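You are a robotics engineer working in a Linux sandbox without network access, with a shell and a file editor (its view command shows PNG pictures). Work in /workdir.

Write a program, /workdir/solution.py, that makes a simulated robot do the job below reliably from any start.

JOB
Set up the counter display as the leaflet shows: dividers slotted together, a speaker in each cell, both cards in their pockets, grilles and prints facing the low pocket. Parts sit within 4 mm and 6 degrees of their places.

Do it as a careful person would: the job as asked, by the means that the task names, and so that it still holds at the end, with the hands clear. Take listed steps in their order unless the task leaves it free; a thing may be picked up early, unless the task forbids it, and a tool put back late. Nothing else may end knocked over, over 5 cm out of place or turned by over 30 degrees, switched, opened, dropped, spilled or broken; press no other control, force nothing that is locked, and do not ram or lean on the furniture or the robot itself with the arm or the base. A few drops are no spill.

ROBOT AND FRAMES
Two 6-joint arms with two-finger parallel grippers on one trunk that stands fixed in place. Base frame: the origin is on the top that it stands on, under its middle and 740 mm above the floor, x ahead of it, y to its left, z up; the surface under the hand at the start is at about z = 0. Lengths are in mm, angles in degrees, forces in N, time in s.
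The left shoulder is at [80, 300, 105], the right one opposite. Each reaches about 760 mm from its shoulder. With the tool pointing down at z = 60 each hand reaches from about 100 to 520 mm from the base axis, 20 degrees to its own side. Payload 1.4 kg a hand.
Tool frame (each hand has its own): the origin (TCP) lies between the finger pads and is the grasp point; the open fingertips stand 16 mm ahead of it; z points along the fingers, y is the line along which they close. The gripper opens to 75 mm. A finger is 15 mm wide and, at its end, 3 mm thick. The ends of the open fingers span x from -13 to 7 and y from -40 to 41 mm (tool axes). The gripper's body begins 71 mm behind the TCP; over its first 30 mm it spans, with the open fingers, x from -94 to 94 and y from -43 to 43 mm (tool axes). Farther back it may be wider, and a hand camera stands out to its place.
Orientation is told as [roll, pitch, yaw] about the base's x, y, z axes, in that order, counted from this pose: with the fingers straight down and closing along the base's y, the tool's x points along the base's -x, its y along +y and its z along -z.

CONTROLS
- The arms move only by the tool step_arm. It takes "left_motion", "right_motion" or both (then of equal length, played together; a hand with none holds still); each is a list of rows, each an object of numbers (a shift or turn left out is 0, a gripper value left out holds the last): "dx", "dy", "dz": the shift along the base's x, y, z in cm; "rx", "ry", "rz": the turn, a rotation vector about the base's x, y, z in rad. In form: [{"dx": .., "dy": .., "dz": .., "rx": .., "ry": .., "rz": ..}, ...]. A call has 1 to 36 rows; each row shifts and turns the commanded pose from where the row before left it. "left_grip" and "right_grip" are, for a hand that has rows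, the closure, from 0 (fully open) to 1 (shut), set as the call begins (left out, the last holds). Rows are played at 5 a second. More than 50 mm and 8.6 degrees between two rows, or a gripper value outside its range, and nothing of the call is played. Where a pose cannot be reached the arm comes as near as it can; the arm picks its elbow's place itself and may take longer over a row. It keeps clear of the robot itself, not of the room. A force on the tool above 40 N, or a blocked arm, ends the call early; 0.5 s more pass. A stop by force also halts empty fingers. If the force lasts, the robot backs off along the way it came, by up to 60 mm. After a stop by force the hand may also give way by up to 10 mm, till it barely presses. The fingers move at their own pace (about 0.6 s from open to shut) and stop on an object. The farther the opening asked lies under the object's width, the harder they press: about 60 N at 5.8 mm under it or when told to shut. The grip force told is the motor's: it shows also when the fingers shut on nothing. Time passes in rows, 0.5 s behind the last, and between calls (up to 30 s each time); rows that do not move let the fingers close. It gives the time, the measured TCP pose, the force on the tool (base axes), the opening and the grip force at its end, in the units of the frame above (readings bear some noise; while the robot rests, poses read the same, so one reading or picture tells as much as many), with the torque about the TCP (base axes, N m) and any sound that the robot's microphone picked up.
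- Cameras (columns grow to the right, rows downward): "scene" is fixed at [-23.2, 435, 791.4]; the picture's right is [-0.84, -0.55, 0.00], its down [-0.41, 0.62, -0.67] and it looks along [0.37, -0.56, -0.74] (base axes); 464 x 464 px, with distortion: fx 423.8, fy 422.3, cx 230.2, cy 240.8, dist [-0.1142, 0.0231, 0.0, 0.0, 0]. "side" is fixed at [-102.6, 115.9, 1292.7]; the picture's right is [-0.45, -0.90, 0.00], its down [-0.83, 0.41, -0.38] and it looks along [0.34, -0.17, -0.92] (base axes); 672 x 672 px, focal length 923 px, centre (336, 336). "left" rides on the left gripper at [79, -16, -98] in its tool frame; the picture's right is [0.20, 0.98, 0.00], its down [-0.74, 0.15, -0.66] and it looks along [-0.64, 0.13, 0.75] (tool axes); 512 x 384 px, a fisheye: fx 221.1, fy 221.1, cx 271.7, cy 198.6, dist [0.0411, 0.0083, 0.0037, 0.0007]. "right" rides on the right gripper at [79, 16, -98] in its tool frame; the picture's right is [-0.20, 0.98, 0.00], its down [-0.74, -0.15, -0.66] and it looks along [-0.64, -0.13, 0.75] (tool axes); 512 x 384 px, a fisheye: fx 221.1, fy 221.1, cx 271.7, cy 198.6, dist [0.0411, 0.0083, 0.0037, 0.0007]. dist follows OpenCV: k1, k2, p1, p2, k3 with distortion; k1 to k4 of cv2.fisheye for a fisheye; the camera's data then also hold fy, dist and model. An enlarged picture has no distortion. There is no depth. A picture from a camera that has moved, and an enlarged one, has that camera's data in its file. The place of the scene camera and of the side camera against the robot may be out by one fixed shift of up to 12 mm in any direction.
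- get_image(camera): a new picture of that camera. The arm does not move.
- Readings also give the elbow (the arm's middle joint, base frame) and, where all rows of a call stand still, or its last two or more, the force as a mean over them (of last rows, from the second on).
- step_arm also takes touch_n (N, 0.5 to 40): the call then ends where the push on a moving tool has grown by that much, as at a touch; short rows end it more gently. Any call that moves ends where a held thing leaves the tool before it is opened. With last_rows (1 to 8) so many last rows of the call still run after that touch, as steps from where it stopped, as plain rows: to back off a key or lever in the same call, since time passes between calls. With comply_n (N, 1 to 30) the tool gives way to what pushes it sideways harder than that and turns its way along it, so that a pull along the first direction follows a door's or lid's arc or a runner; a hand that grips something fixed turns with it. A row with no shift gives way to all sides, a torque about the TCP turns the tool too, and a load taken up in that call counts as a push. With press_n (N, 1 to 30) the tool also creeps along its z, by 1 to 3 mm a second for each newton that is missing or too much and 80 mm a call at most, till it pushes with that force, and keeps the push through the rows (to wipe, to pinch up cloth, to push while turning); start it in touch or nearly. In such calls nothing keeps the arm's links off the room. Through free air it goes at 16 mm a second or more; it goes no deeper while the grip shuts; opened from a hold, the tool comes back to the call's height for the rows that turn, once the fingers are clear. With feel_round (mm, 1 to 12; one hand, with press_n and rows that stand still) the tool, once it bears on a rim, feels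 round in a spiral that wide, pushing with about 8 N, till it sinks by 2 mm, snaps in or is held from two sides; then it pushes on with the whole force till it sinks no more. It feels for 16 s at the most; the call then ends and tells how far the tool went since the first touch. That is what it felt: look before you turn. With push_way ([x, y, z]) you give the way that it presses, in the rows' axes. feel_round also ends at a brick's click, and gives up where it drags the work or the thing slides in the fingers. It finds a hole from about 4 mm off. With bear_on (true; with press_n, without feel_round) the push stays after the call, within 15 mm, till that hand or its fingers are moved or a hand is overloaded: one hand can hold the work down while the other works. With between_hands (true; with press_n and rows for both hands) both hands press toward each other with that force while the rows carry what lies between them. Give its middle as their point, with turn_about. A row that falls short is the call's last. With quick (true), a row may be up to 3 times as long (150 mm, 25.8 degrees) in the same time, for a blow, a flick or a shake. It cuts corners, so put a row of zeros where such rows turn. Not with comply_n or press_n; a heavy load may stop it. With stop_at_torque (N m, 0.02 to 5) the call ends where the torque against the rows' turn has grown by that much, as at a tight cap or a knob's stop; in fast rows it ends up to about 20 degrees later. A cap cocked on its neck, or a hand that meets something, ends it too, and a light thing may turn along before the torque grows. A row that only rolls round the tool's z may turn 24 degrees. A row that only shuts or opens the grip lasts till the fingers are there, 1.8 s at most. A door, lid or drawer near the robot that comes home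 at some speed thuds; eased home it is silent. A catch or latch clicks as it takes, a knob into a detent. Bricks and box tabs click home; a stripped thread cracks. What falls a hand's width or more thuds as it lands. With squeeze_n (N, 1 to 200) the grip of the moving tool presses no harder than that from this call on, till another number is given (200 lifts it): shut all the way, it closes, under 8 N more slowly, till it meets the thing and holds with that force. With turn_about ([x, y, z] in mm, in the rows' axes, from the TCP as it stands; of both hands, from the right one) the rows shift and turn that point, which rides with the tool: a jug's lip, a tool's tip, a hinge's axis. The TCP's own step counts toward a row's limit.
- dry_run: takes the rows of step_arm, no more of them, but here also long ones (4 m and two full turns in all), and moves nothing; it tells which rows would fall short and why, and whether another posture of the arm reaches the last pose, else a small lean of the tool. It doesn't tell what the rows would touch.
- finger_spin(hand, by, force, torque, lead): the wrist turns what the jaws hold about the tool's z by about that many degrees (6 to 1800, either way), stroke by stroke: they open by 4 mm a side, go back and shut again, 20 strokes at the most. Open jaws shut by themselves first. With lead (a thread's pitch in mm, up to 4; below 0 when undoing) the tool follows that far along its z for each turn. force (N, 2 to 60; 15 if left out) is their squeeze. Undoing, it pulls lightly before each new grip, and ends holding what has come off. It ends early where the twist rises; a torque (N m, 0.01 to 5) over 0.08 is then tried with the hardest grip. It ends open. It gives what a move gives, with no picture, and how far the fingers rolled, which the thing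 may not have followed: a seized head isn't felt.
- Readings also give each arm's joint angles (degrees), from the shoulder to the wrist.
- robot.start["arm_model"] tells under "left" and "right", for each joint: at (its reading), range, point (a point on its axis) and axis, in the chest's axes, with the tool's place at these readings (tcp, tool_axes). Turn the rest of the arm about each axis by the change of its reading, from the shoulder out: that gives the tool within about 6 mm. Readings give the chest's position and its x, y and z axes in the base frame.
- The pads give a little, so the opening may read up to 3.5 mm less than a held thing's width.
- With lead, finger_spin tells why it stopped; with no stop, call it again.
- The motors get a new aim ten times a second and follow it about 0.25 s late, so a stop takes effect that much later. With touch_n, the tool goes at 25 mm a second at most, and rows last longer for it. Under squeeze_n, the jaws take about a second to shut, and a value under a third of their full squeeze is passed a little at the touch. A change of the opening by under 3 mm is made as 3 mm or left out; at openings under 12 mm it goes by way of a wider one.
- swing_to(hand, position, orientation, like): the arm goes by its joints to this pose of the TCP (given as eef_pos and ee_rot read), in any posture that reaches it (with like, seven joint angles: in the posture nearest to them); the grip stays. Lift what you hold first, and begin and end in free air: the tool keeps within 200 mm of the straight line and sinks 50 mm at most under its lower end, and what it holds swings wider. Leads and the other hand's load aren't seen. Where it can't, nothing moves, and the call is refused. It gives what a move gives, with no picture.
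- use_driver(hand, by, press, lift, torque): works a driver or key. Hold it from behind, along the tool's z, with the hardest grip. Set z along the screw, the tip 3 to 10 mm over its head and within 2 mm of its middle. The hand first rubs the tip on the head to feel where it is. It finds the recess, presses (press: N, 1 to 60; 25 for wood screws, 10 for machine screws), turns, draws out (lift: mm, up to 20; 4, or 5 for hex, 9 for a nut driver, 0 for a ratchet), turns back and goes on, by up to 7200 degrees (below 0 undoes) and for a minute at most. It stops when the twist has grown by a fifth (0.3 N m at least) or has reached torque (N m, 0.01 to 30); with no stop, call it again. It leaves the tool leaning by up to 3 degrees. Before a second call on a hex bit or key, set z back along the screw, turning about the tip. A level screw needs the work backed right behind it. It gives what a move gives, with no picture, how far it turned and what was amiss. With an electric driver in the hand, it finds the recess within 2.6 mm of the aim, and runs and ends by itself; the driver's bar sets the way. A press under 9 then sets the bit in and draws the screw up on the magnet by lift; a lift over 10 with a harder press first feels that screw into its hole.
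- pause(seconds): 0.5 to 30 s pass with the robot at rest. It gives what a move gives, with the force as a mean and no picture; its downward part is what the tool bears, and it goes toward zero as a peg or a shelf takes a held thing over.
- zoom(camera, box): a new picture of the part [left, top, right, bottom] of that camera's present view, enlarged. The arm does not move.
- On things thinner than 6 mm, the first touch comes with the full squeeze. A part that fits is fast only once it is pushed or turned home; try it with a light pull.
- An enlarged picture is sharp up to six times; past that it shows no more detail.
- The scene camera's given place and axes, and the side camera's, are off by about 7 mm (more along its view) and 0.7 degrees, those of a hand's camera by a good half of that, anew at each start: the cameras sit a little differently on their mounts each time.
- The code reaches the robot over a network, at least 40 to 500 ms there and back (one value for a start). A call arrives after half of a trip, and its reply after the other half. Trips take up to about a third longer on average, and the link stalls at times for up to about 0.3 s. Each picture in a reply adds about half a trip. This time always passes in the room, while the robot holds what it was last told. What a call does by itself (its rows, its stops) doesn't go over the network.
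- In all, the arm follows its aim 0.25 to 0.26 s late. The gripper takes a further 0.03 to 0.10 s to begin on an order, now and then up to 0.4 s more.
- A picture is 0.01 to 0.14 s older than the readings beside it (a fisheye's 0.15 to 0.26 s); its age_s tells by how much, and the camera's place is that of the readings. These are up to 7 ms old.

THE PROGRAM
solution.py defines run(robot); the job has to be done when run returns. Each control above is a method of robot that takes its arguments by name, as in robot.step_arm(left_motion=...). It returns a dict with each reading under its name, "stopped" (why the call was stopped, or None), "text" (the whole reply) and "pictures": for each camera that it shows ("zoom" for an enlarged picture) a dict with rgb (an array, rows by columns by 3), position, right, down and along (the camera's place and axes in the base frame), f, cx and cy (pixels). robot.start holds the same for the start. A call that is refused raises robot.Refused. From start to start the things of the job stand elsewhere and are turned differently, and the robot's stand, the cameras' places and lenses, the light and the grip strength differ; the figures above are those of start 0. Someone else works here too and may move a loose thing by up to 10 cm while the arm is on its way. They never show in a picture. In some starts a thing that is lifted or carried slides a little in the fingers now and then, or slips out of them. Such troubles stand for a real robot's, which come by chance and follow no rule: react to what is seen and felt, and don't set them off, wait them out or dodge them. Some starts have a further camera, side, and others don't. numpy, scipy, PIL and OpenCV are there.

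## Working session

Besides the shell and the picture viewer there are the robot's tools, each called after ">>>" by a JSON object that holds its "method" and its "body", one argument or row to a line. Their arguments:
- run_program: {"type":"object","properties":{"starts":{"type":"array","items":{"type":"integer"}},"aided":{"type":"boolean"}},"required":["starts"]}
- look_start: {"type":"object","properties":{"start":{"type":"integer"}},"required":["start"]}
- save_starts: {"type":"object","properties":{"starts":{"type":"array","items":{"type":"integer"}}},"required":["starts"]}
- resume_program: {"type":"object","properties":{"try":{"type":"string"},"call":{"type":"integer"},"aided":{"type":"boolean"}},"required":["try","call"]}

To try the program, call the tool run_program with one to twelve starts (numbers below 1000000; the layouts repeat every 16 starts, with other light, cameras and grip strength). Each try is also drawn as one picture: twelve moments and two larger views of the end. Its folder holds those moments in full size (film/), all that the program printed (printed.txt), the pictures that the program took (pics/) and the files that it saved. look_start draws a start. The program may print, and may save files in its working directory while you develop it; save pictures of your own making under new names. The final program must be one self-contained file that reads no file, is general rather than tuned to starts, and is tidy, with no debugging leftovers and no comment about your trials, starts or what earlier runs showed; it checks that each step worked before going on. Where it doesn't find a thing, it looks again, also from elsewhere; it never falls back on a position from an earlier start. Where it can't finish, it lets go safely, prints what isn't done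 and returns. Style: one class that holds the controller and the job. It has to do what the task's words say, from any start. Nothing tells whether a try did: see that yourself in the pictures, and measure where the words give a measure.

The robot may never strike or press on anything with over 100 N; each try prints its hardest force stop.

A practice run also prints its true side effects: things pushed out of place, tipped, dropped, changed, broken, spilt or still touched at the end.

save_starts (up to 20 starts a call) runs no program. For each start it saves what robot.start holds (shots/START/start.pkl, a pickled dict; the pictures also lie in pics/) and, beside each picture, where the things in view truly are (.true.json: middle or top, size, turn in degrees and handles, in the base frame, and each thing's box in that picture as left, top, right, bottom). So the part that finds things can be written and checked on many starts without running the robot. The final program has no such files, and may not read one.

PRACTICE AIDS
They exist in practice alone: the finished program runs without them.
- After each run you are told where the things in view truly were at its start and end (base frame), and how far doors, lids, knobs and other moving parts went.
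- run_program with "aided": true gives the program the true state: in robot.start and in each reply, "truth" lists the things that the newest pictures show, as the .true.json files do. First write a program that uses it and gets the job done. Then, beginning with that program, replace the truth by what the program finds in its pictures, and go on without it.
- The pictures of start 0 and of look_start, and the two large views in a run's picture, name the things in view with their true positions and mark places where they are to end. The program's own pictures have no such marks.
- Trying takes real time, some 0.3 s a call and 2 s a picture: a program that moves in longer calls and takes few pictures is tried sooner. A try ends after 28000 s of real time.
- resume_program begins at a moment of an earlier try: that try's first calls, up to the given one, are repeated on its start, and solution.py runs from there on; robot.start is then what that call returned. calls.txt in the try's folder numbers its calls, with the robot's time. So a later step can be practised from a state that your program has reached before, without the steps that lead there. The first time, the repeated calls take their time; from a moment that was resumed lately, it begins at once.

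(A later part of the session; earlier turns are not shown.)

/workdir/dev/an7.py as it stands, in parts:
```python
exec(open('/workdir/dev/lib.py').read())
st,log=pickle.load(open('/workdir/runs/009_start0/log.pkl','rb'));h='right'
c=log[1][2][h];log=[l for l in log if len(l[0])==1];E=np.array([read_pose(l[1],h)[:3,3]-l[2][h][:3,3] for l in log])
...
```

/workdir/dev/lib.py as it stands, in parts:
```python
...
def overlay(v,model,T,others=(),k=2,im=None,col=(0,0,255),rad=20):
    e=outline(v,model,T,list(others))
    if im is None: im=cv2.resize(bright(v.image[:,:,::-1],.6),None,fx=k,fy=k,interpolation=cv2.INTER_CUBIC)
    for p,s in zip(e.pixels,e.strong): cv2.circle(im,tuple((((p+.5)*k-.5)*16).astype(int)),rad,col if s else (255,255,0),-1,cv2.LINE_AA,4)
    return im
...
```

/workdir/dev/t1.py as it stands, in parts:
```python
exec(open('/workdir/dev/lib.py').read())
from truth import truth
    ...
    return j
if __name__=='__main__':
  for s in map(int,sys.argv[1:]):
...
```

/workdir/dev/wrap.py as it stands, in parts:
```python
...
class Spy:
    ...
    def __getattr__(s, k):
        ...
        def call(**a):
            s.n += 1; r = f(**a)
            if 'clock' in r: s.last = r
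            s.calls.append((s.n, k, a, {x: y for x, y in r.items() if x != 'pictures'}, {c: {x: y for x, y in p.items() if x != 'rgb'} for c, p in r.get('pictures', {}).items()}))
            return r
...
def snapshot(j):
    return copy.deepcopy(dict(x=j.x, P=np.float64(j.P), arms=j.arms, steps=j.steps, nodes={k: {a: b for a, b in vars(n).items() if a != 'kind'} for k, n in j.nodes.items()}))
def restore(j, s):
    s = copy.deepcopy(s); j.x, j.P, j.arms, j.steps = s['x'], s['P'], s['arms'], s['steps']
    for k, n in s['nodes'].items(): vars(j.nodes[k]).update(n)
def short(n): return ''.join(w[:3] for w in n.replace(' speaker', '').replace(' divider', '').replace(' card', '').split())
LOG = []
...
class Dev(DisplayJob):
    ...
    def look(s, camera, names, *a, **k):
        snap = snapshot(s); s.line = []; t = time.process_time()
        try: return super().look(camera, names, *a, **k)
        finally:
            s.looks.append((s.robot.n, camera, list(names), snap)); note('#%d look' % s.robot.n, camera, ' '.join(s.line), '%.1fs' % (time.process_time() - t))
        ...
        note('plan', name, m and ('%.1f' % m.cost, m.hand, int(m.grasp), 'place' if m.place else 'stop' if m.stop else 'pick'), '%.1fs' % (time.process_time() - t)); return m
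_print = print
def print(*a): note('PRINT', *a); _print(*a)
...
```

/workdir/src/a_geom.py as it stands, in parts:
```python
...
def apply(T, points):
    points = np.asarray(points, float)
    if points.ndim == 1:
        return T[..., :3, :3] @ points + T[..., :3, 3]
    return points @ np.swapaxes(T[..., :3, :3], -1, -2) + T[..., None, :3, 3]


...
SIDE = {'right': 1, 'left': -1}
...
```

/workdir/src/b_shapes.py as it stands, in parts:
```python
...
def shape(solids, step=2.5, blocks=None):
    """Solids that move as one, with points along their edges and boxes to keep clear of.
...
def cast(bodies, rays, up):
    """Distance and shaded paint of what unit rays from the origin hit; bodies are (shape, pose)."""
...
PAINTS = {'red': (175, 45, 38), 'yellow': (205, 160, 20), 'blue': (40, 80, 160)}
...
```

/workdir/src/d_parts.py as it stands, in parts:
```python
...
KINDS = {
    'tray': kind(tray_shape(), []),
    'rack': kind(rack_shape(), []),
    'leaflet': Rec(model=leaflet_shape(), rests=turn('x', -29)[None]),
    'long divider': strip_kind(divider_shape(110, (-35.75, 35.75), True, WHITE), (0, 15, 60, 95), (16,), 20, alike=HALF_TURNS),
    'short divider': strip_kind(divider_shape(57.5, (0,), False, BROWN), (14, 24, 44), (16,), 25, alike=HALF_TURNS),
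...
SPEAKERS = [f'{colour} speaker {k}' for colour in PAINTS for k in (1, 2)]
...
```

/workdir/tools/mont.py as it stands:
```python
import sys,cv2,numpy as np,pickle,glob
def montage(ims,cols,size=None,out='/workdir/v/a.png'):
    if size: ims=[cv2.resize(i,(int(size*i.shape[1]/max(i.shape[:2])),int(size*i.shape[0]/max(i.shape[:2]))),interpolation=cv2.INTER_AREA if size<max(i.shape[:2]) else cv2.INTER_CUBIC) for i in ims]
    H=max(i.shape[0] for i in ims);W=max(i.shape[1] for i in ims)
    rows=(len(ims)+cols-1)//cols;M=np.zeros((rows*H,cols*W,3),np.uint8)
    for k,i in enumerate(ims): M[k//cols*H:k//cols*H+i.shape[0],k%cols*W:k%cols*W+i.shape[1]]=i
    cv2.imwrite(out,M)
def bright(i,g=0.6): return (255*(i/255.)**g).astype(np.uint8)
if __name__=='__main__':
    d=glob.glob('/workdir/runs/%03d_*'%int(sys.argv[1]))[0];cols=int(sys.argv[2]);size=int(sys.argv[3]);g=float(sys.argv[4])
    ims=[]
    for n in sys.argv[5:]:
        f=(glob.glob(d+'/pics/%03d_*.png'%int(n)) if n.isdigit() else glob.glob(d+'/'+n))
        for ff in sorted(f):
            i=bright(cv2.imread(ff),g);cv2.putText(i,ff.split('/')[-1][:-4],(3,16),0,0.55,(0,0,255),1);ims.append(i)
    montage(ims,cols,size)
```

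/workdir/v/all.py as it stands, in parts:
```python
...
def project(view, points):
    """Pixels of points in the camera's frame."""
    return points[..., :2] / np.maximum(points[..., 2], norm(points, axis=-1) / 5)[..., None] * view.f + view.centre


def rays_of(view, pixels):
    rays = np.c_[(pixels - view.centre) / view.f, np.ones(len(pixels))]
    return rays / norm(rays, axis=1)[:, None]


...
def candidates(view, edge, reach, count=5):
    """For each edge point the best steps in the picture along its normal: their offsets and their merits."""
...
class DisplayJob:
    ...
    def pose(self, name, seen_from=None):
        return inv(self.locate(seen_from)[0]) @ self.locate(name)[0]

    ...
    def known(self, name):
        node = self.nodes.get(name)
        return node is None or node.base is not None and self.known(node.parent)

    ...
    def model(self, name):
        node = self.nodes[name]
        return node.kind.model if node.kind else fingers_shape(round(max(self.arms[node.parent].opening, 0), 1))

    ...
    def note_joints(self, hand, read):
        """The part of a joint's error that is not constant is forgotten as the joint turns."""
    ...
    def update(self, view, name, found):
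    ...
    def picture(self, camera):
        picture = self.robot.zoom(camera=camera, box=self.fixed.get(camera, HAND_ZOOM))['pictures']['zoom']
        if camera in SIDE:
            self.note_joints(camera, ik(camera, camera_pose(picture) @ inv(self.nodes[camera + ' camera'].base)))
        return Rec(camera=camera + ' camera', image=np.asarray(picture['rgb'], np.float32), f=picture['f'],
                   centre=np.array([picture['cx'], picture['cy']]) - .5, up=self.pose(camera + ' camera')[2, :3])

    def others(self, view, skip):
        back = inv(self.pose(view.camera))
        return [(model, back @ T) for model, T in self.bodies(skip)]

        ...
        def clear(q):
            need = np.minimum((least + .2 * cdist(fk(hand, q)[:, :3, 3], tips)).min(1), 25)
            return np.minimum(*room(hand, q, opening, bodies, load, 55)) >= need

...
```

```bash
cd /workdir; cat runs/011_start1/log.txt | cut -c1-260; cat runs/011_start3/log.txt | cut -c1-260 | grep -v '^ '; wc -l solution.py
```

```text
#1 r to [ 379. -296.  210.] miss [ 1.21 -0.23 -0.1   0.08  0.1   0.04] F [ 1.  1. -0.] 
#2 l to [376. 296. 204.] miss [-0.79 -0.14 -1.5   0.02  0.3   0.25] F [3. 0. 2.] 
#3 r to [ 292. -216.  250.] miss [-2.58 -1.06 -0.4  -0.14 -0.16  0.27] F [4. 1. 4.] 
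#4 look right rigfin:97/144 +tra:97,62,52,51 +rac:93,68,67,67 hea:97/821 pri:98/302 lon:98/335 sho1:95/139 sho2:100/120 ?red1:63,63,63,31,63,63,63 ?red2:63,63,63,31,63,63,63 +yel1:91,90,77,71,71 +yel2:77,77,77,68,68,68,51,48,54 +blu1:79,79,79,42,43,41,42,42,42
#5 r to [ 265. -375.  240.] miss [-2.06 -0.01 -0.44 -0.07  0.08 -0.61] F [2. 0. 3.] 
#6 l to [186.  84. 254.] miss [ 0.71  0.15  4.2  -0.88 -0.28 -0.71] F [ 1. -1.  0.] 
#7 look left leffin:96/125 tra:71,70/1175 !rac:55,54/387 hea:74,74/560 pri:70,69/149(15) !lon:37,53/256 !sho1:36,58/142 sho2:83,76/86 !yel1:60,63/263 +yel1:64,64,63,63,62,62,81,80,80 yel2:91/146 blu1:77,81/318(14) +red1:81,81,81,21,93 +blu2:83,83,83,32,39,42,3
#8 l to [265. 377. 238.] miss [-1.76  1.34 -2.11  0.13  0.43  0.73] F [2. 0. 2.] 
#9 r to [203. -94. 249.] miss [-0.37  1.57 -1.07  0.11  0.5   0.37] F [-0. -2. -3.] 
#10 look right rigfin:97/140 tra:96/572 rac:99/157 red1:72,70/204 yel1:66,62/188 yel2:66,67/156(18) blu1:72,73/301 blu2:84,86/230(12) ?lea:39,41,52,38,40,43,51,62,64 ?red2:69,69,69,40,46,53,61,69,69 2.0s
#11 l to [287. 193. 250.] miss [ 0.84 -0.95 -0.27 -0.3   0.37 -0.69] F [-2.  2. -3.] 
#12 look left leffin:94/142 tra:79,80/568 !rac:56,51/241 hea:86,84/235 pri:81,78/27 !lon:20,29/189 !sho1:46,49/139 sho2:57,76/30 red1:88,88/120(19) yel1:74,73/182 yel2:96/165 blu1:80,80/317(15) blu2:77,77/287 ?red2:48,48,48,28,45,62,45 2.6s
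#13 r to [ 306. -368.  250.] miss [ 4.51 -3.62  0.06 -0.33 -0.05 -0.42] F [-2.  1. -4.] 
#14 look right rigfin:99/140 tra:94/190(13) rac:79,81/533 hea:93/922 pri:100/259 lon:95/340 sho1:97/139 sho2:100/98 ?lea:41,42,43,52,50,51,53,64,68 +red2:76,76,76,75,76,76,23 1.9s
#15 l to [304. 341. 248.] miss [-2.3  -1.7  -2.26  0.12  0.32  0.61] F [ 0. -0.  0.] 
#16 look left leffin:99/142 yel2:100/30(16) blu2:80,80/290 0.6s
#17 l to [266. 373. 240.] miss [-0.43 -2.01  1.32  0.12 -0.32  0.06] F [ 2. -0.  3.] 
#18 r to [ 78. -52. 252.] miss [-2.79 -0.71  2.29 -0.02  0.16  0.49] F [ 1.  0. -2.] 
#19 look right rigfin:98/140 tra:94/359 red1:72,74/192(14) !yel1:56,57/171 +yel1:21,82,82,81,24 yel2:66,72/169(36) blu1:71,72/263 blu2:81,81/216 1.0s
#20 r to [ 269. -375.  242.] miss [ 2.35  1.18  2.13 -0.15 -0.23  0.31] F [1. 0. 2.] 
#21 l to [ 84.  54. 249.] miss [ 2.33  2.93 -1.08  0.26  0.11 -0.55] F [ 1.  1. -2.] 
#22 look left leffin:96/136 tra:67,69/1107(16) rac:69,69/310 hea:75,75/426 pri:76,76/172(26) !lon:34,63/164 !sho1:51,65/130 sho2:96/70 red1:93/128(21) !red2:49,55/336 yel1:72,73/309 yel2:97/66 blu1:70,71/342 1.7s
#23 look scene !tra:41,39/114 !rac:48,49/178 hea:77,75/402 !lon:65,61/82 sho1:100/102 red2:71,70/315 yel2:100/146 blu1:76,84/120 blu2:71,71/294 2.4s
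#24 look side tra:68,68/465 rac:91/663 hea:94/973 pri:99/292 lon:94/355 sho1:100/133 sho2:100/120 red2:73,73/314 yel2:89,89/186 blu1:86,88/103 !blu2:55,54/205 ?blu2:59,40,40,55,55,55,33 1.8s
#25 r to [ 342. -194.  195.] miss [-0.41  3.3  -5.12 -0.09  1.05  0.13] F [-3. -2. -4.] 
#26 look right rigfin:95/140 tra:99/312 rac:93/411 hea:96/318 pri:99/144 lon:99/219 sho1:99/135 sho2:100/70 red2:74,75/342 yel2:77,79/183 blu1:90,91/105 1.0s
#27 r to [ 266. -377.  242.] miss [-0.28 -1.59  1.98 -0.56 -0.24 -0.2 ] F [ 2. -0. -0.] 
#28 l to [212.  44. 200.] miss [ 0.83  4.79 -1.11  0.2  -0.02  0.76] F [-0. -0.  2.] 
#29 look left leffin:92/141 tra:74,73/1141 !rac:62,62/330 hea:75,77/519 pri:77,77/142 !lon:44,51/255 !sho1:51,58/133 sho2:92/84(15) red1:89,89/135 !red2:57,57/324 +red2:58,57,57,59,63,72,29 yel1:70,67/265 yel2:94/168 blu1:69,79/365 blu2:100/22 +lea:53,51,72,39
end: calls 29 clock 75.8 real 73 zero [-1.18 -0.48  0.62  1.88 -0.61 -0.32] [-0.35  0.08 -0.39  0.74 -2.3   0.05]
#1 r to [ 377. -297.  214.] miss [-1.99 -0.89 -2.5   0.18  0.4   0.11] F [ 1. -0.  1.] 
#2 l to [377. 296. 202.] miss [-1.29  0.33 -2.2   0.02  0.3  -0.06] F [4. 0. 2.] 
#3 r to [ 295. -213.  251.] miss [ 0.42  1.64  1.   -0.42 -0.48  0.73] F [ 3. -0.  2.] 
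#4 look right rigfin:100/128 +red1:86,86,86,35,46,53,86,84,85 4.6s
#5 r to [ 266. -374.  241.] miss [-0.64  1.03  0.77  0.44 -0.18 -1.15] F [2. 1. 2.] 
#6 l to [185.  82. 252.] miss [ 0.21 -1.85  2.5  -0.34 -0.41 -0.07] F [ 1. -1. -0.] 
#7 look left leffin:100/126 red1:80,80/308 +tra:78,78,77,59,58,58 +rac:82,82,82 hea:81,81/915 pri:74,82/294 lon:93/320 sho1:94/135 sho2:91/120 ?lea:42,36,38,53,62,59,41,30 +red2:78,78,78,60,59,60,20 +blu1:23,20,91 5.7s
#8 l to [267. 377. 240.] miss [ 0.02  1.47 -0.21 -0.14 -0.16 -0.03] F [2. 1. 3.] 
#9 r to [206. -96. 250.] miss [ 2.12 -0.84 -0.03 -0.45 -0.26  0.78] F [-0. -3. -4.] 
#10 look right rigfin:96/138 tra:89,89/861 rac:65,66/538 hea:77,77/954 pri:89,89/282 lon:72,72/244 sho1:96/142 sho2:91/121 red1:71,75/222 red2:66,66/191 blu1:77,76/146(30) ?yel1:61,66,66,46,46,46,26 ?yel2:61,66,66,46,46,46,26 ?blu2:33,54,56,55,36,59,55 3.1s
#11 l to [288. 192. 249.] miss [ 1.65 -2.26 -1.25 -0.03  0.36  0.71] F [-1.  3. -2.] 
#12 look left leffin:96/142 tra:95/746 rac:79,82/478 hea:84,85/652 pri:81,76/275 lon:93/326 sho1:98/140 sho2:88,87/120 red1:80,80/311 red2:72,72/309 +yel1:81,81,81,77,77,77,81,81,81 +yel2:49,49,47,77,77,77,49,49,48 +blu2:9,84,83,83,77,77,77 3.3s
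Traceback (most recent call last):
RuntimeError: the right arm cannot reach its aim

end: calls 12 clock 31.2 real 33 zero [ 3.08 -0.14 -0.48 -3.74  0.4  -4.2 ] [-1.23  0.9  -0.56  2.83  0.75  0.58]
1233 solution.py
```

```bash
cd /workdir; cat > dev/rp.py <<'E'
exec(open('/workdir/dev/lib.py').read())
exec(open('/workdir/dev/wrap.py').read().split('_print = print')[0])
class Run:
    def __init__(s,tag):
        s.dir=sorted(glob.glob('/workdir/runs/%s*'%tag))[0];vars(s).update(pickle.load(open(s.dir+'/log.pkl','rb')))
        s.call={c[0]:c for c in s.calls};s.snap={l[0]:l for l in s.looks};s.n=0;s.last=s.start;s.j=Dev(s)
    def zoom(s,**k):
        p=dict(s.call[s.n][4]['zoom']);p['rgb']=cv2.imread(s.dir+'/pics/%03d_zoom.png'%s.n)[:,:,::-1];return {'pictures':{'zoom':p}}
    def at(s,n):
        s.n=n;_,cam,names,snap=s.snap[n];restore(s.j,snap);return cam,names
    def redo(s,n):
        cam,names=s.at(n);LOG.clear();s.j.look(cam,names);return LOG[-1]
    def draw(s,n,names=None,redo=True,k=2,crop=None):
        cam,nm=s.at(n)
        if redo: print(s.redo(n)[:300])
        j=s.j;v=j.picture(cam);im=None
        for name in names or nm:
            if j.known(name): im=overlay(v,j.model(name),j.pose(name,v.camera),j.others(v,[name]),k,im,rad=14+k*2)
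        if im is None: im=cv2.resize(bright(v.image[:,:,::-1],.6),None,fx=k,fy=k)
        if crop:
            p=project(v,apply(j.pose(crop,v.camera),j.model(crop).points))*k;c=(p.min(0)+p.max(0))/2;r=max(np.ptp(p,axis=0).max()*.6,30)
            im=cv2.getRectSubPix(im,(int(2*min(r,256*k)),)*2,tuple(np.clip(c,min(r,256*k),512*k-min(r,256*k)).astype(float)))
        im=np.ascontiguousarray(im);cv2.putText(im,str(n),(3,int(im.shape[0]/18)+3),0,im.shape[0]/600,(0,0,255),1+im.shape[0]//500);return im
if __name__=='__main__' and len(sys.argv)>3:
    R=Run(sys.argv[1]);ims=[]
    for a in sys.argv[4:]:
        n,*crop=a.split(':');nm={short(t):t for t in R.j.nodes}
        ims.append(R.draw(int(n.rstrip('p')),None,not n.endswith('p'),4 if crop else 2,nm[crop[0]] if crop else None))
    montage(ims,int(sys.argv[2]),int(sys.argv[3]))
E
python3 dev/rp.py 011_start1 2 800 4 7 >/dev/null; cp v/a.png v/b.png; python3 dev/rp.py 011_start1 4 400 10:red1 10:yel1 10:yel2 10:blu1 12:yel1 12:blu1 12:blu2 26:red2 >/dev/null
```

```text
[ WARN:0@0.769] global loadsave.cpp:275 findDecoder imread_('/workdir/runs/011_start1/pics/004_zoom.png'): can't open/read file: check file path/integrity
Traceback (most recent call last):
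  File "/workdir/dev/rp.py", line 28, in <module>
    ims.append(R.draw(int(n.rstrip('p')),None,not n.endswith('p'),4 if crop else 2,nm[crop[0]] if crop else None))
               ~~~~~~^^^^^^^^^^^^^^^^^^^^^^^^^^^^^^^^^^^^^^^^^^^^^^^^^^^^^^^^^^^^^^^^^^^^^^^^^^^^^^^^^^^^^^^^^^^^
  File "/workdir/dev/rp.py", line 15, in draw
    if redo: print(s.redo(n)[:300])
                   ~~~~~~^^^
  File "/workdir/dev/rp.py", line 12, in redo
    cam,names=s.at(n);LOG.clear();s.j.look(cam,names);return LOG[-1]
                                  ~~~~~~~~^^^^^^^^^^^
  File "<string>", line 33, in look
  File "/workdir/v/all.py", line 1126, in look
    view, seen = self.picture(camera), []
                 ~~~~~~~~~~~~^^^^^^^^
  File "/workdir/v/all.py", line 792, in picture
    picture = self.robot.zoom(camera=camera, box=self.fixed.get(camera, HAND_ZOOM))['pictures']['zoom']
              ~~~~~~~~~~~~~~~^^^^^^^^^^^^^^^^^^^^^^^^^^^^^^^^^^^^^^^^^^^^^^^^^^^^^^
  File "/workdir/dev/rp.py", line 8, in zoom
    p=dict(s.call[s.n][4]['zoom']);p['rgb']=cv2.imread(s.dir+'/pics/%03d_zoom.png'%s.n)[:,:,::-1];return {'pictures':{'zoom':p}}
                                            ~~~~~~~~~~~~~~~~~~~~~~~~~~~~~~~~~~~~~~~~~~~^^^^^^^^^^
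TypeError: 'NoneType' object is not subscriptable
[ WARN:0@0.680] global loadsave.cpp:275 findDecoder imread_('/workdir/runs/011_start1/pics/010_zoom.png'): can't open/read file: check file path/integrity
Traceback (most recent call last):
  File "/workdir/dev/rp.py", line 28, in <module>
    ims.append(R.draw(int(n.rstrip('p')),None,not n.endswith('p'),4 if crop else 2,nm[crop[0]] if crop else None))
               ~~~~~~^^^^^^^^^^^^^^^^^^^^^^^^^^^^^^^^^^^^^^^^^^^^^^^^^^^^^^^^^^^^^^^^^^^^^^^^^^^^^^^^^^^^^^^^^^^^
  File "/workdir/dev/rp.py", line 15, in draw
    if redo: print(s.redo(n)[:300])
                   ~~~~~~^^^
  File "/workdir/dev/rp.py", line 12, in redo
    cam,names=s.at(n);LOG.clear();s.j.look(cam,names);return LOG[-1]
                                  ~~~~~~~~^^^^^^^^^^^
  File "<string>", line 33, in look
  File "/workdir/v/all.py", line 1126, in look
    view, seen = self.picture(camera), []
                 ~~~~~~~~~~~~^^^^^^^^
  File "/workdir/v/all.py", line 792, in picture
    picture = self.robot.zoom(camera=camera, box=self.fixed.get(camera, HAND_ZOOM))['pictures']['zoom']
              ~~~~~~~~~~~~~~~^^^^^^^^^^^^^^^^^^^^^^^^^^^^^^^^^^^^^^^^^^^^^^^^^^^^^^
  File "/workdir/dev/rp.py", line 8, in zoom
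    p=dict(s.call[s.n][4]['zoom']);p['rgb']=cv2.imread(s.dir+'/pics/%03d_zoom.png'%s.n)[:,:,::-1];return {'pictures':{'zoom':p}}
                                            ~~~~~~~~~~~~~~~~~~~~~~~~~~~~~~~~~~~~~~~~~~~^^^^^^^^^^
TypeError: 'NoneType' object is not subscriptable
```

View /workdir/v/b.png

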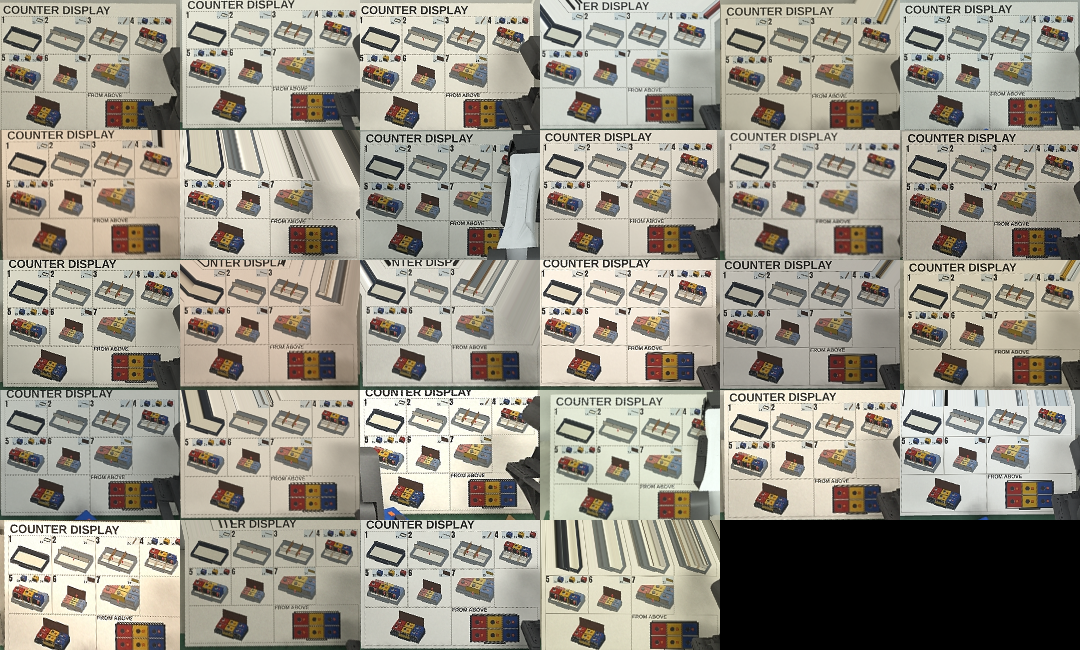

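View /workdir/v/a.png

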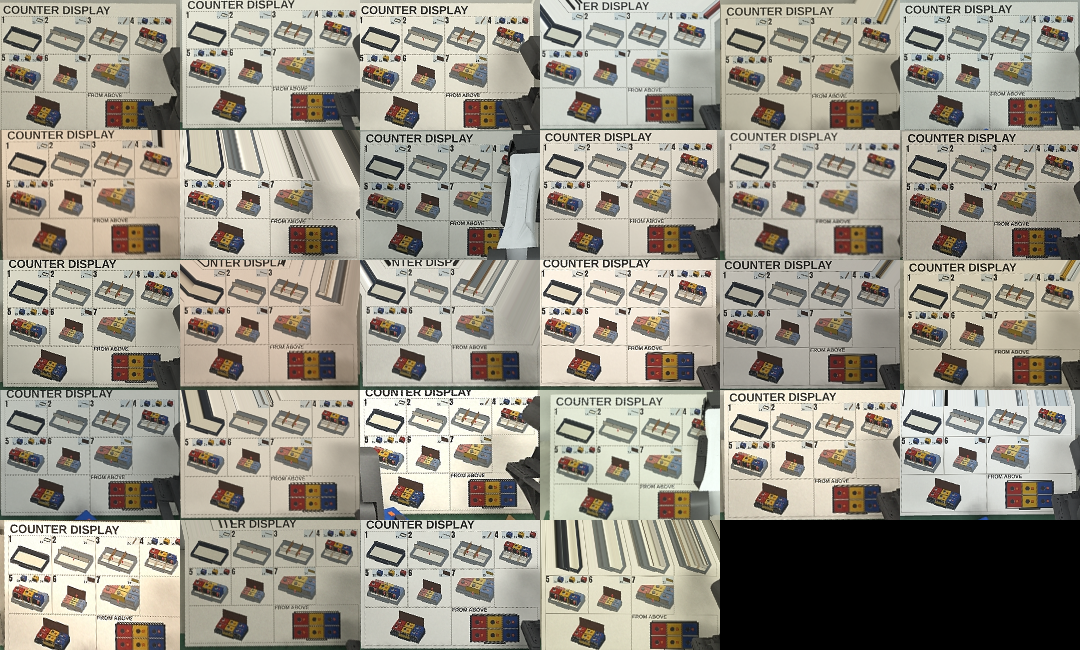

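```bash
cd /workdir; ls runs/011_start1/pics/*.png | xargs -n1 basename | tr '\n' ' '; ls runs/011_start1
sed -i "s/%s.n)\[:,:,::-1\]/%(s.n+1))[:,:,::-1]/" dev/rp.py; rm v/a.png v/b.png
python3 dev/rp.py 011_start1 2 800 4 7 2>&1 | tail -1 | cut -c1-100; cp v/a.png v/b.png; python3 dev/rp.py 011_start1 4 400 10:red1 10:yel1 10:yel2 10:blu1 12:yel1 12:blu1 12:blu2 26:red2 2>&1 | tail -1 | cut -c1-100
```

```text
000_left.png 000_right.png 000_scene.png 000_side.png 005_zoom.png 009_zoom.png 013_zoom.png 016_zoom.png 019_zoom.png 021_zoom.png 025_zoom.png 029_zoom.png 030_zoom.png 032_zoom.png 035_zoom.png 039_zoom.png calls.txt
film
film.png
log.pkl
log.txt
pics
printed.txt
solution.py
TypeError: 'NoneType' object is not subscriptable
TypeError: 'NoneType' object is not subscriptablecp: cannot stat 'v/a.png': No such file or directory
```

```bash
cd /workdir; python3 - <<'E'
s=open('dev/rp.py').read()
s=s.replace("cv2.imread(s.dir+'/pics/%03d_zoom.png'%(s.n+1))","cv2.imread(s.files[s.n])")
s=s.replace("s.j=Dev(s)\n","s.j=Dev(s)\n        s.files=dict(zip([c[0] for c in s.calls if c[1]=='zoom'],sorted(glob.glob(s.dir+'/pics/*_zoom.png'),key=lambda f:int(f.split('/')[-1].split('_')[0]))))\n")
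open('dev/rp.py','w').write(s)
E
python3 dev/rp.py 011_start1 2 800 4 7 2>&1 | tail -1 | cut -c1-100; cp v/a.png v/b.png; python3 dev/rp.py 011_start1 4 400 10:red1 10:yel1 10:yel2 10:blu1 12:yel1 12:blu1 12:blu2 26:red2 2>&1 | tail -1 | cut -c1-100
```

```text
#7 look left leffin:96/125 tra:71,70/1175 !rac:55,54/387 hea:74,74/560 pri:70,69/149(15) !lon:37,53/
#26 look right rigfin:95/140 tra:99/312 rac:93/411 hea:96/318 pri:99/144 lon:99/219 sho1:99/135 sho2
```

View /workdir/v/b.png

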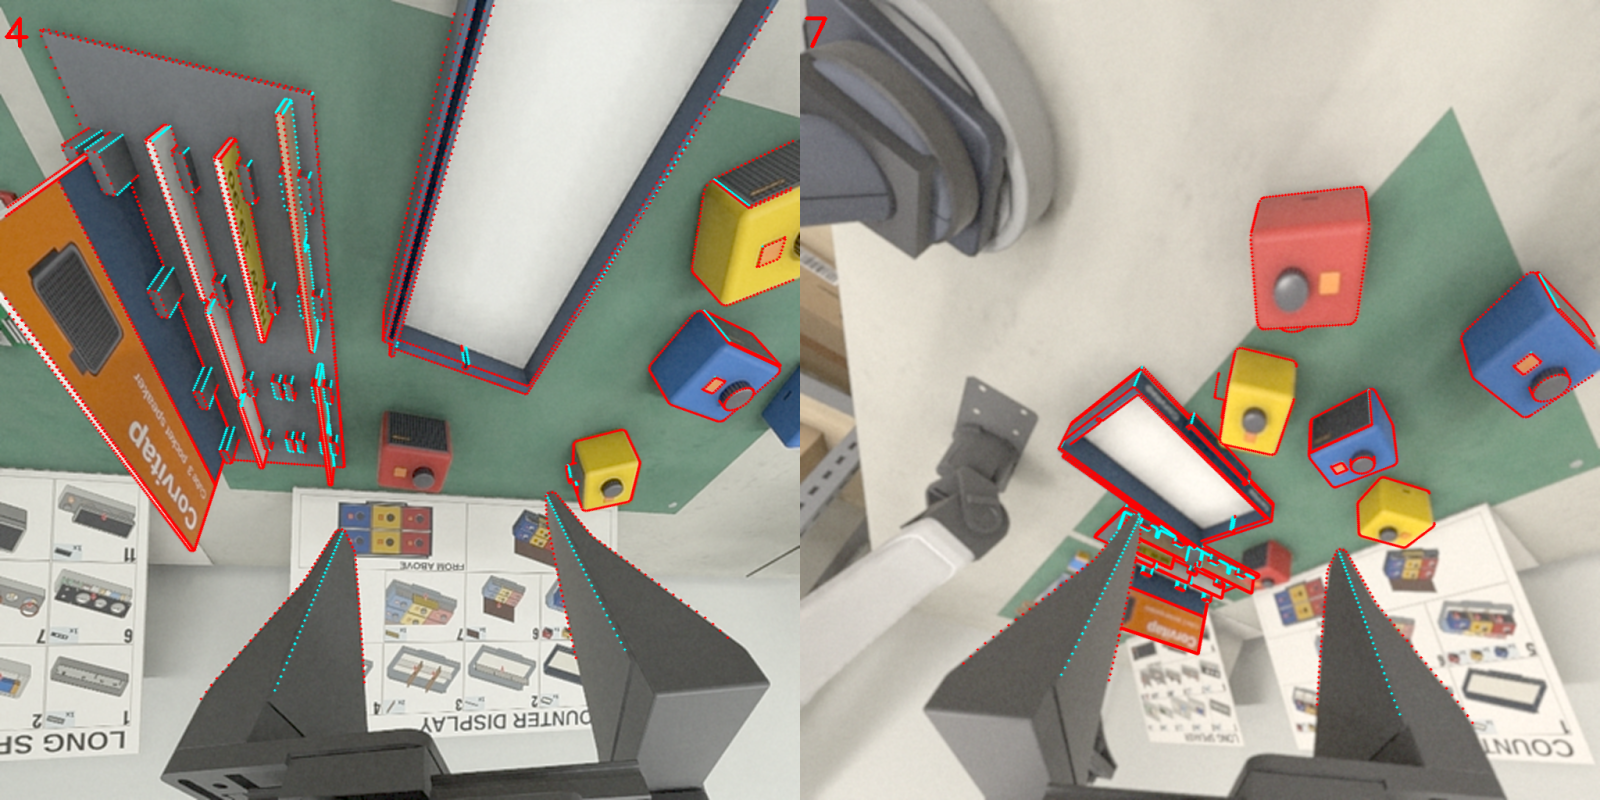

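View /workdir/v/a.png

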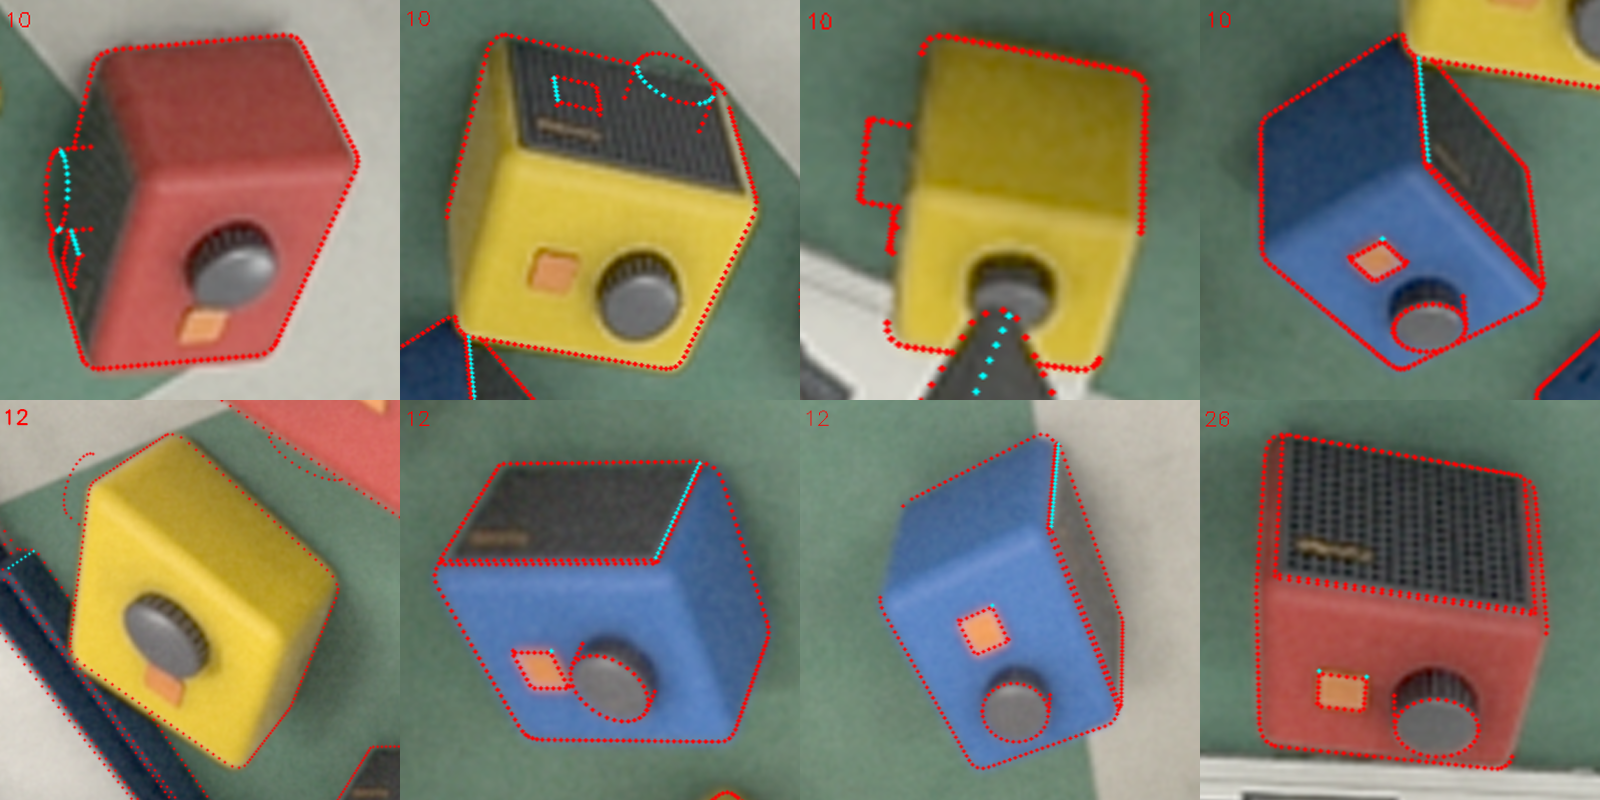

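```bash
cd /workdir; python3 - <<'E'
s=open('dev/lib.py').read()
s=s.replace("    for p,s in zip(e.pixels,e.strong): cv2.circle(im,tuple((((p+.5)*k-.5)*16).astype(int)),rad,col if s else (255,255,0),-1,cv2.LINE_AA,4)",
"""    if not len(e.pixels): return im
    o,m=candidates(v,e,3);ok=(m*(np.abs(o)<.8+.15*e.scale[:,None])).max(1)>.06
    for p,s,g in zip(e.pixels,e.strong,ok): cv2.circle(im,tuple((((p+.5)*k-.5)*16).astype(int)),rad,((0,255,0) if g else col) if s else (255,255,0),-1,cv2.LINE_AA,4)""")
open('dev/lib.py','w').write(s)
E
cat > dev/t2.py <<'E'
exec(open('/workdir/dev/rp.py').read().split("if __name__")[0])
for k in KINDS.values(): k.rests=k.rests[:1]
ims=[];cols={}
for tag in ('011_start1','011_start3'):
    R=Run(tag);j=R.j
    for i,n in enumerate(list(R.snap)[:4]):
        cam,names=R.at(n)
        if i:
            arms=j.arms;restore(j,keep)
            for h in SIDE: j.note_joints(h,arms[h].read);j.arms[h].slack=arms[h].slack
        LOG.clear();j.look(cam,[cam+' fingers']+sorted(j.things,key=lambda t:not j.known(t)));print(LOG[-1][:330]);keep=snapshot(j);v=j.picture(cam)
        for t in j.things:
            if not j.known(t): continue
            T=j.pose(t,v.camera);M=j.model(t);oth=j.others(v,[t])
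            px=np.stack(np.meshgrid(np.arange(4,508,2),np.arange(4,508,2)),-1).reshape(-1,2);ray=rays_of(v,px);d,c=cast([(M,T)],ray,v.up);i=np.flatnonzero(np.isfinite(d));i=i[cast(oth,ray[i],v.up)[0]>d[i]]
            for paint in M.spots:
                q=c[i]/paint;m=np.ptp(q,axis=1)<1e-6
                for nm,mm in (('top',m&(q[:,0]>.95)),('side',m&(q[:,0]<.6))):
                    if mm.sum()>12: cols.setdefault((t.split()[-2][:3]+'' if t in SPEAKERS and paint in PAINTS.values() else t[:4] if t not in SPEAKERS else 'spk',paint,nm),[]).append(np.median(v.image[px[i[mm],1],px[i[mm],0]],0))
            if t in SPEAKERS and len(i)>400 and len(ims)<12:
                im=overlay(v,M,T,oth,4,rad=24);p=project(v,apply(T,M.points))*4;r=np.ptp(p,axis=0).max()*.58;ims.append(cv2.getRectSubPix(im,(int(2*r),)*2,tuple((p.min(0)+p.max(0))/2)))
for k,c in sorted(cols.items()): print(k,len(c),np.percentile(c,[10,50,90],axis=0).astype(int).tolist())
montage(ims,6,300)
E
python3 dev/t2.py 2>&1 | grep -v Warn
```

```text
#4 look right rigfin:97/144 +tra:97,62,52,51 +rac:93,68,67,67 hea:97/821 pri:98/302 lon:98/335 sho1:95/139 sho2:100/120 ?red1:63,63,63 ?red2:63,63,63 +yel1:91,15 ?yel2:68,68,68 +blu1:79,79,79 6.1s
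#7 look left leffin:96/125 tra:71,70/1174 !rac:56,54/387 hea:72,72/560 pri:70,69/149(15) !lon:37,53/256 !sho1:35,58/142 sho2:85,76/86 !yel1:60,62/263 ?yel1:62,62,62 blu1:80,81/318 +red1:80,80,80 +yel2:40,50,48,74,74,74 +blu2:83,83,83 5.5s
#10 look right rigfin:99/136 tra:96/572 rac:98/157 red1:75,75/308 yel1:75,76/311 yel2:65,69/219 blu1:73,73/301 blu2:84,86/230 ?lea:41,46,44,37,48,48,45,51,59 ?red2:69,69,69 1.9s
#12 look left leffin:94/142 tra:79,81/558 !rac:55,52/241 hea:86,84/235 pri:81,78/27 !lon:20,30/189 !sho1:46,49/140 sho2:57,76/30 red1:77,77/198 yel1:67,66/282 yel2:80,80/228 blu1:80,80/317 blu2:77,77/287 3.0s
#4 look right rigfin:100/128 +red1:85,86,86 4.2s
#7 look left leffin:100/126 red1:80,80/308 ?tra:68,69,66,59,58,58 +rac:81,81,81 hea:81,81/915 pri:74,84/294 lon:94/320 sho1:94/136 sho2:91/120 ?lea:34,62,47,50,60,60,49 +red2:77,78,78 5.7s
#10 look right rigfin:96/138 !rac:51,49/770 !hea:15,36/772 pri:84,83/251(13) lon:55,68/248 sho1:74,75/141 sho2:74,75/121 red1:24,67/250(122) !red2:20,18/236 +tra:91,27,32 ?lea:18,63,63,60,37,40,45 +blu1:75,75,75 ?blu2:62,67,67 5.6s
#12 look left leffin:96/142 tra:81,96/773(27) !rac:38,40/423 +rac:60,60,61,85,85,85 hea:84,85/653 pri:80,80/275 lon:92/326 sho1:98/140 sho2:88,87/119 red1:80,80/311 !red2:17,30/288 +red2:77,76,76 +yel1:81,80,80,77,77,77 +yel2:77,77,77 5.1s
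('head', (36, 54, 80), 'side') 6 [[16, 24, 34], [21, 29, 40], [30, 35, 42]]
('head', (205, 203, 194), 'side') 2 [[42, 49, 44], [93, 97, 88], [144, 144, 132]]
('head', (205, 203, 194), 'top') 4 [[170, 159, 143], [204, 170, 150], [216, 205, 191]]
('head', (215, 92, 14), 'side') 6 [[115, 54, 12], [132, 59, 17], [153, 67, 35]]
('long', (205, 203, 194), 'side') 6 [[71, 71, 67], [95, 95, 89], [109, 103, 93]]
('long', (205, 203, 194), 'top') 4 [[139, 138, 130], [188, 187, 177], [224, 224, 214]]
('pric', (175, 145, 35), 'side') 5 [[74, 60, 9], [87, 67, 20], [88, 72, 21]]
('pric', (205, 203, 194), 'side') 2 [[53, 53, 48], [85, 85, 75], [117, 117, 102]]
('pric', (205, 203, 194), 'top') 3 [[125, 123, 113], [155, 147, 132], [200, 197, 181]]
('rack', (62, 64, 66), 'side') 7 [[23, 27, 26], [30, 32, 32], [43, 44, 43]]
('rack', (62, 64, 66), 'top') 7 [[41, 43, 43], [53, 54, 54], [63, 61, 59]]
('shor', (175, 135, 90), 'side') 12 [[40, 32, 20], [75, 58, 39], [89, 71, 49]]
('shor', (175, 135, 90), 'top') 7 [[110, 91, 71], [144, 118, 89], [172, 149, 118]]
('spe', (40, 80, 160), 'side') 8 [[14, 32, 58], [21, 40, 75], [34, 59, 98]]
('spe', (40, 80, 160), 'top') 8 [[38, 67, 127], [44, 77, 141], [48, 84, 156]]
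('spe', (175, 45, 38), 'side') 10 [[73, 19, 14], [90, 27, 21], [121, 56, 48]]
('spe', (175, 45, 38), 'top') 10 [[135, 40, 34], [161, 51, 44], [185, 61, 52]]
('spe', (205, 160, 20), 'side') 9 [[90, 73, 8], [128, 99, 14], [151, 115, 21]]
('spe', (205, 160, 20), 'top') 9 [[183, 149, 26], [211, 170, 31], [245, 191, 35]]
('spk', (52, 55, 57), 'side') 15 [[23, 26, 24], [30, 33, 30], [64, 63, 51]]
('spk', (52, 55, 57), 'top') 7 [[50, 42, 31], [73, 55, 54], [109, 92, 81]]
('spk', (62, 64, 66), 'side') 23 [[20, 16, 11], [37, 29, 23], [67, 45, 45]]
('spk', (62, 64, 66), 'top') 22 [[64, 65, 62], [72, 71, 70], [84, 77, 76]]
('spk', (215, 115, 45), 'top') 12 [[181, 98, 43], [210, 116, 60], [239, 127, 72]]
('tray', (36, 54, 80), 'side') 6 [[16, 23, 30], [22, 31, 39], [30, 38, 49]]
('tray', (36, 54, 80), 'top') 6 [[29, 42, 56], [39, 54, 71], [43, 60, 78]]
('tray', (205, 203, 194), 'side') 3 [[73, 72, 64], [99, 99, 88], [101, 106, 100]]
('tray', (205, 203, 194), 'top') 6 [[169, 167, 157], [195, 195, 186], [232, 228, 213]]
```

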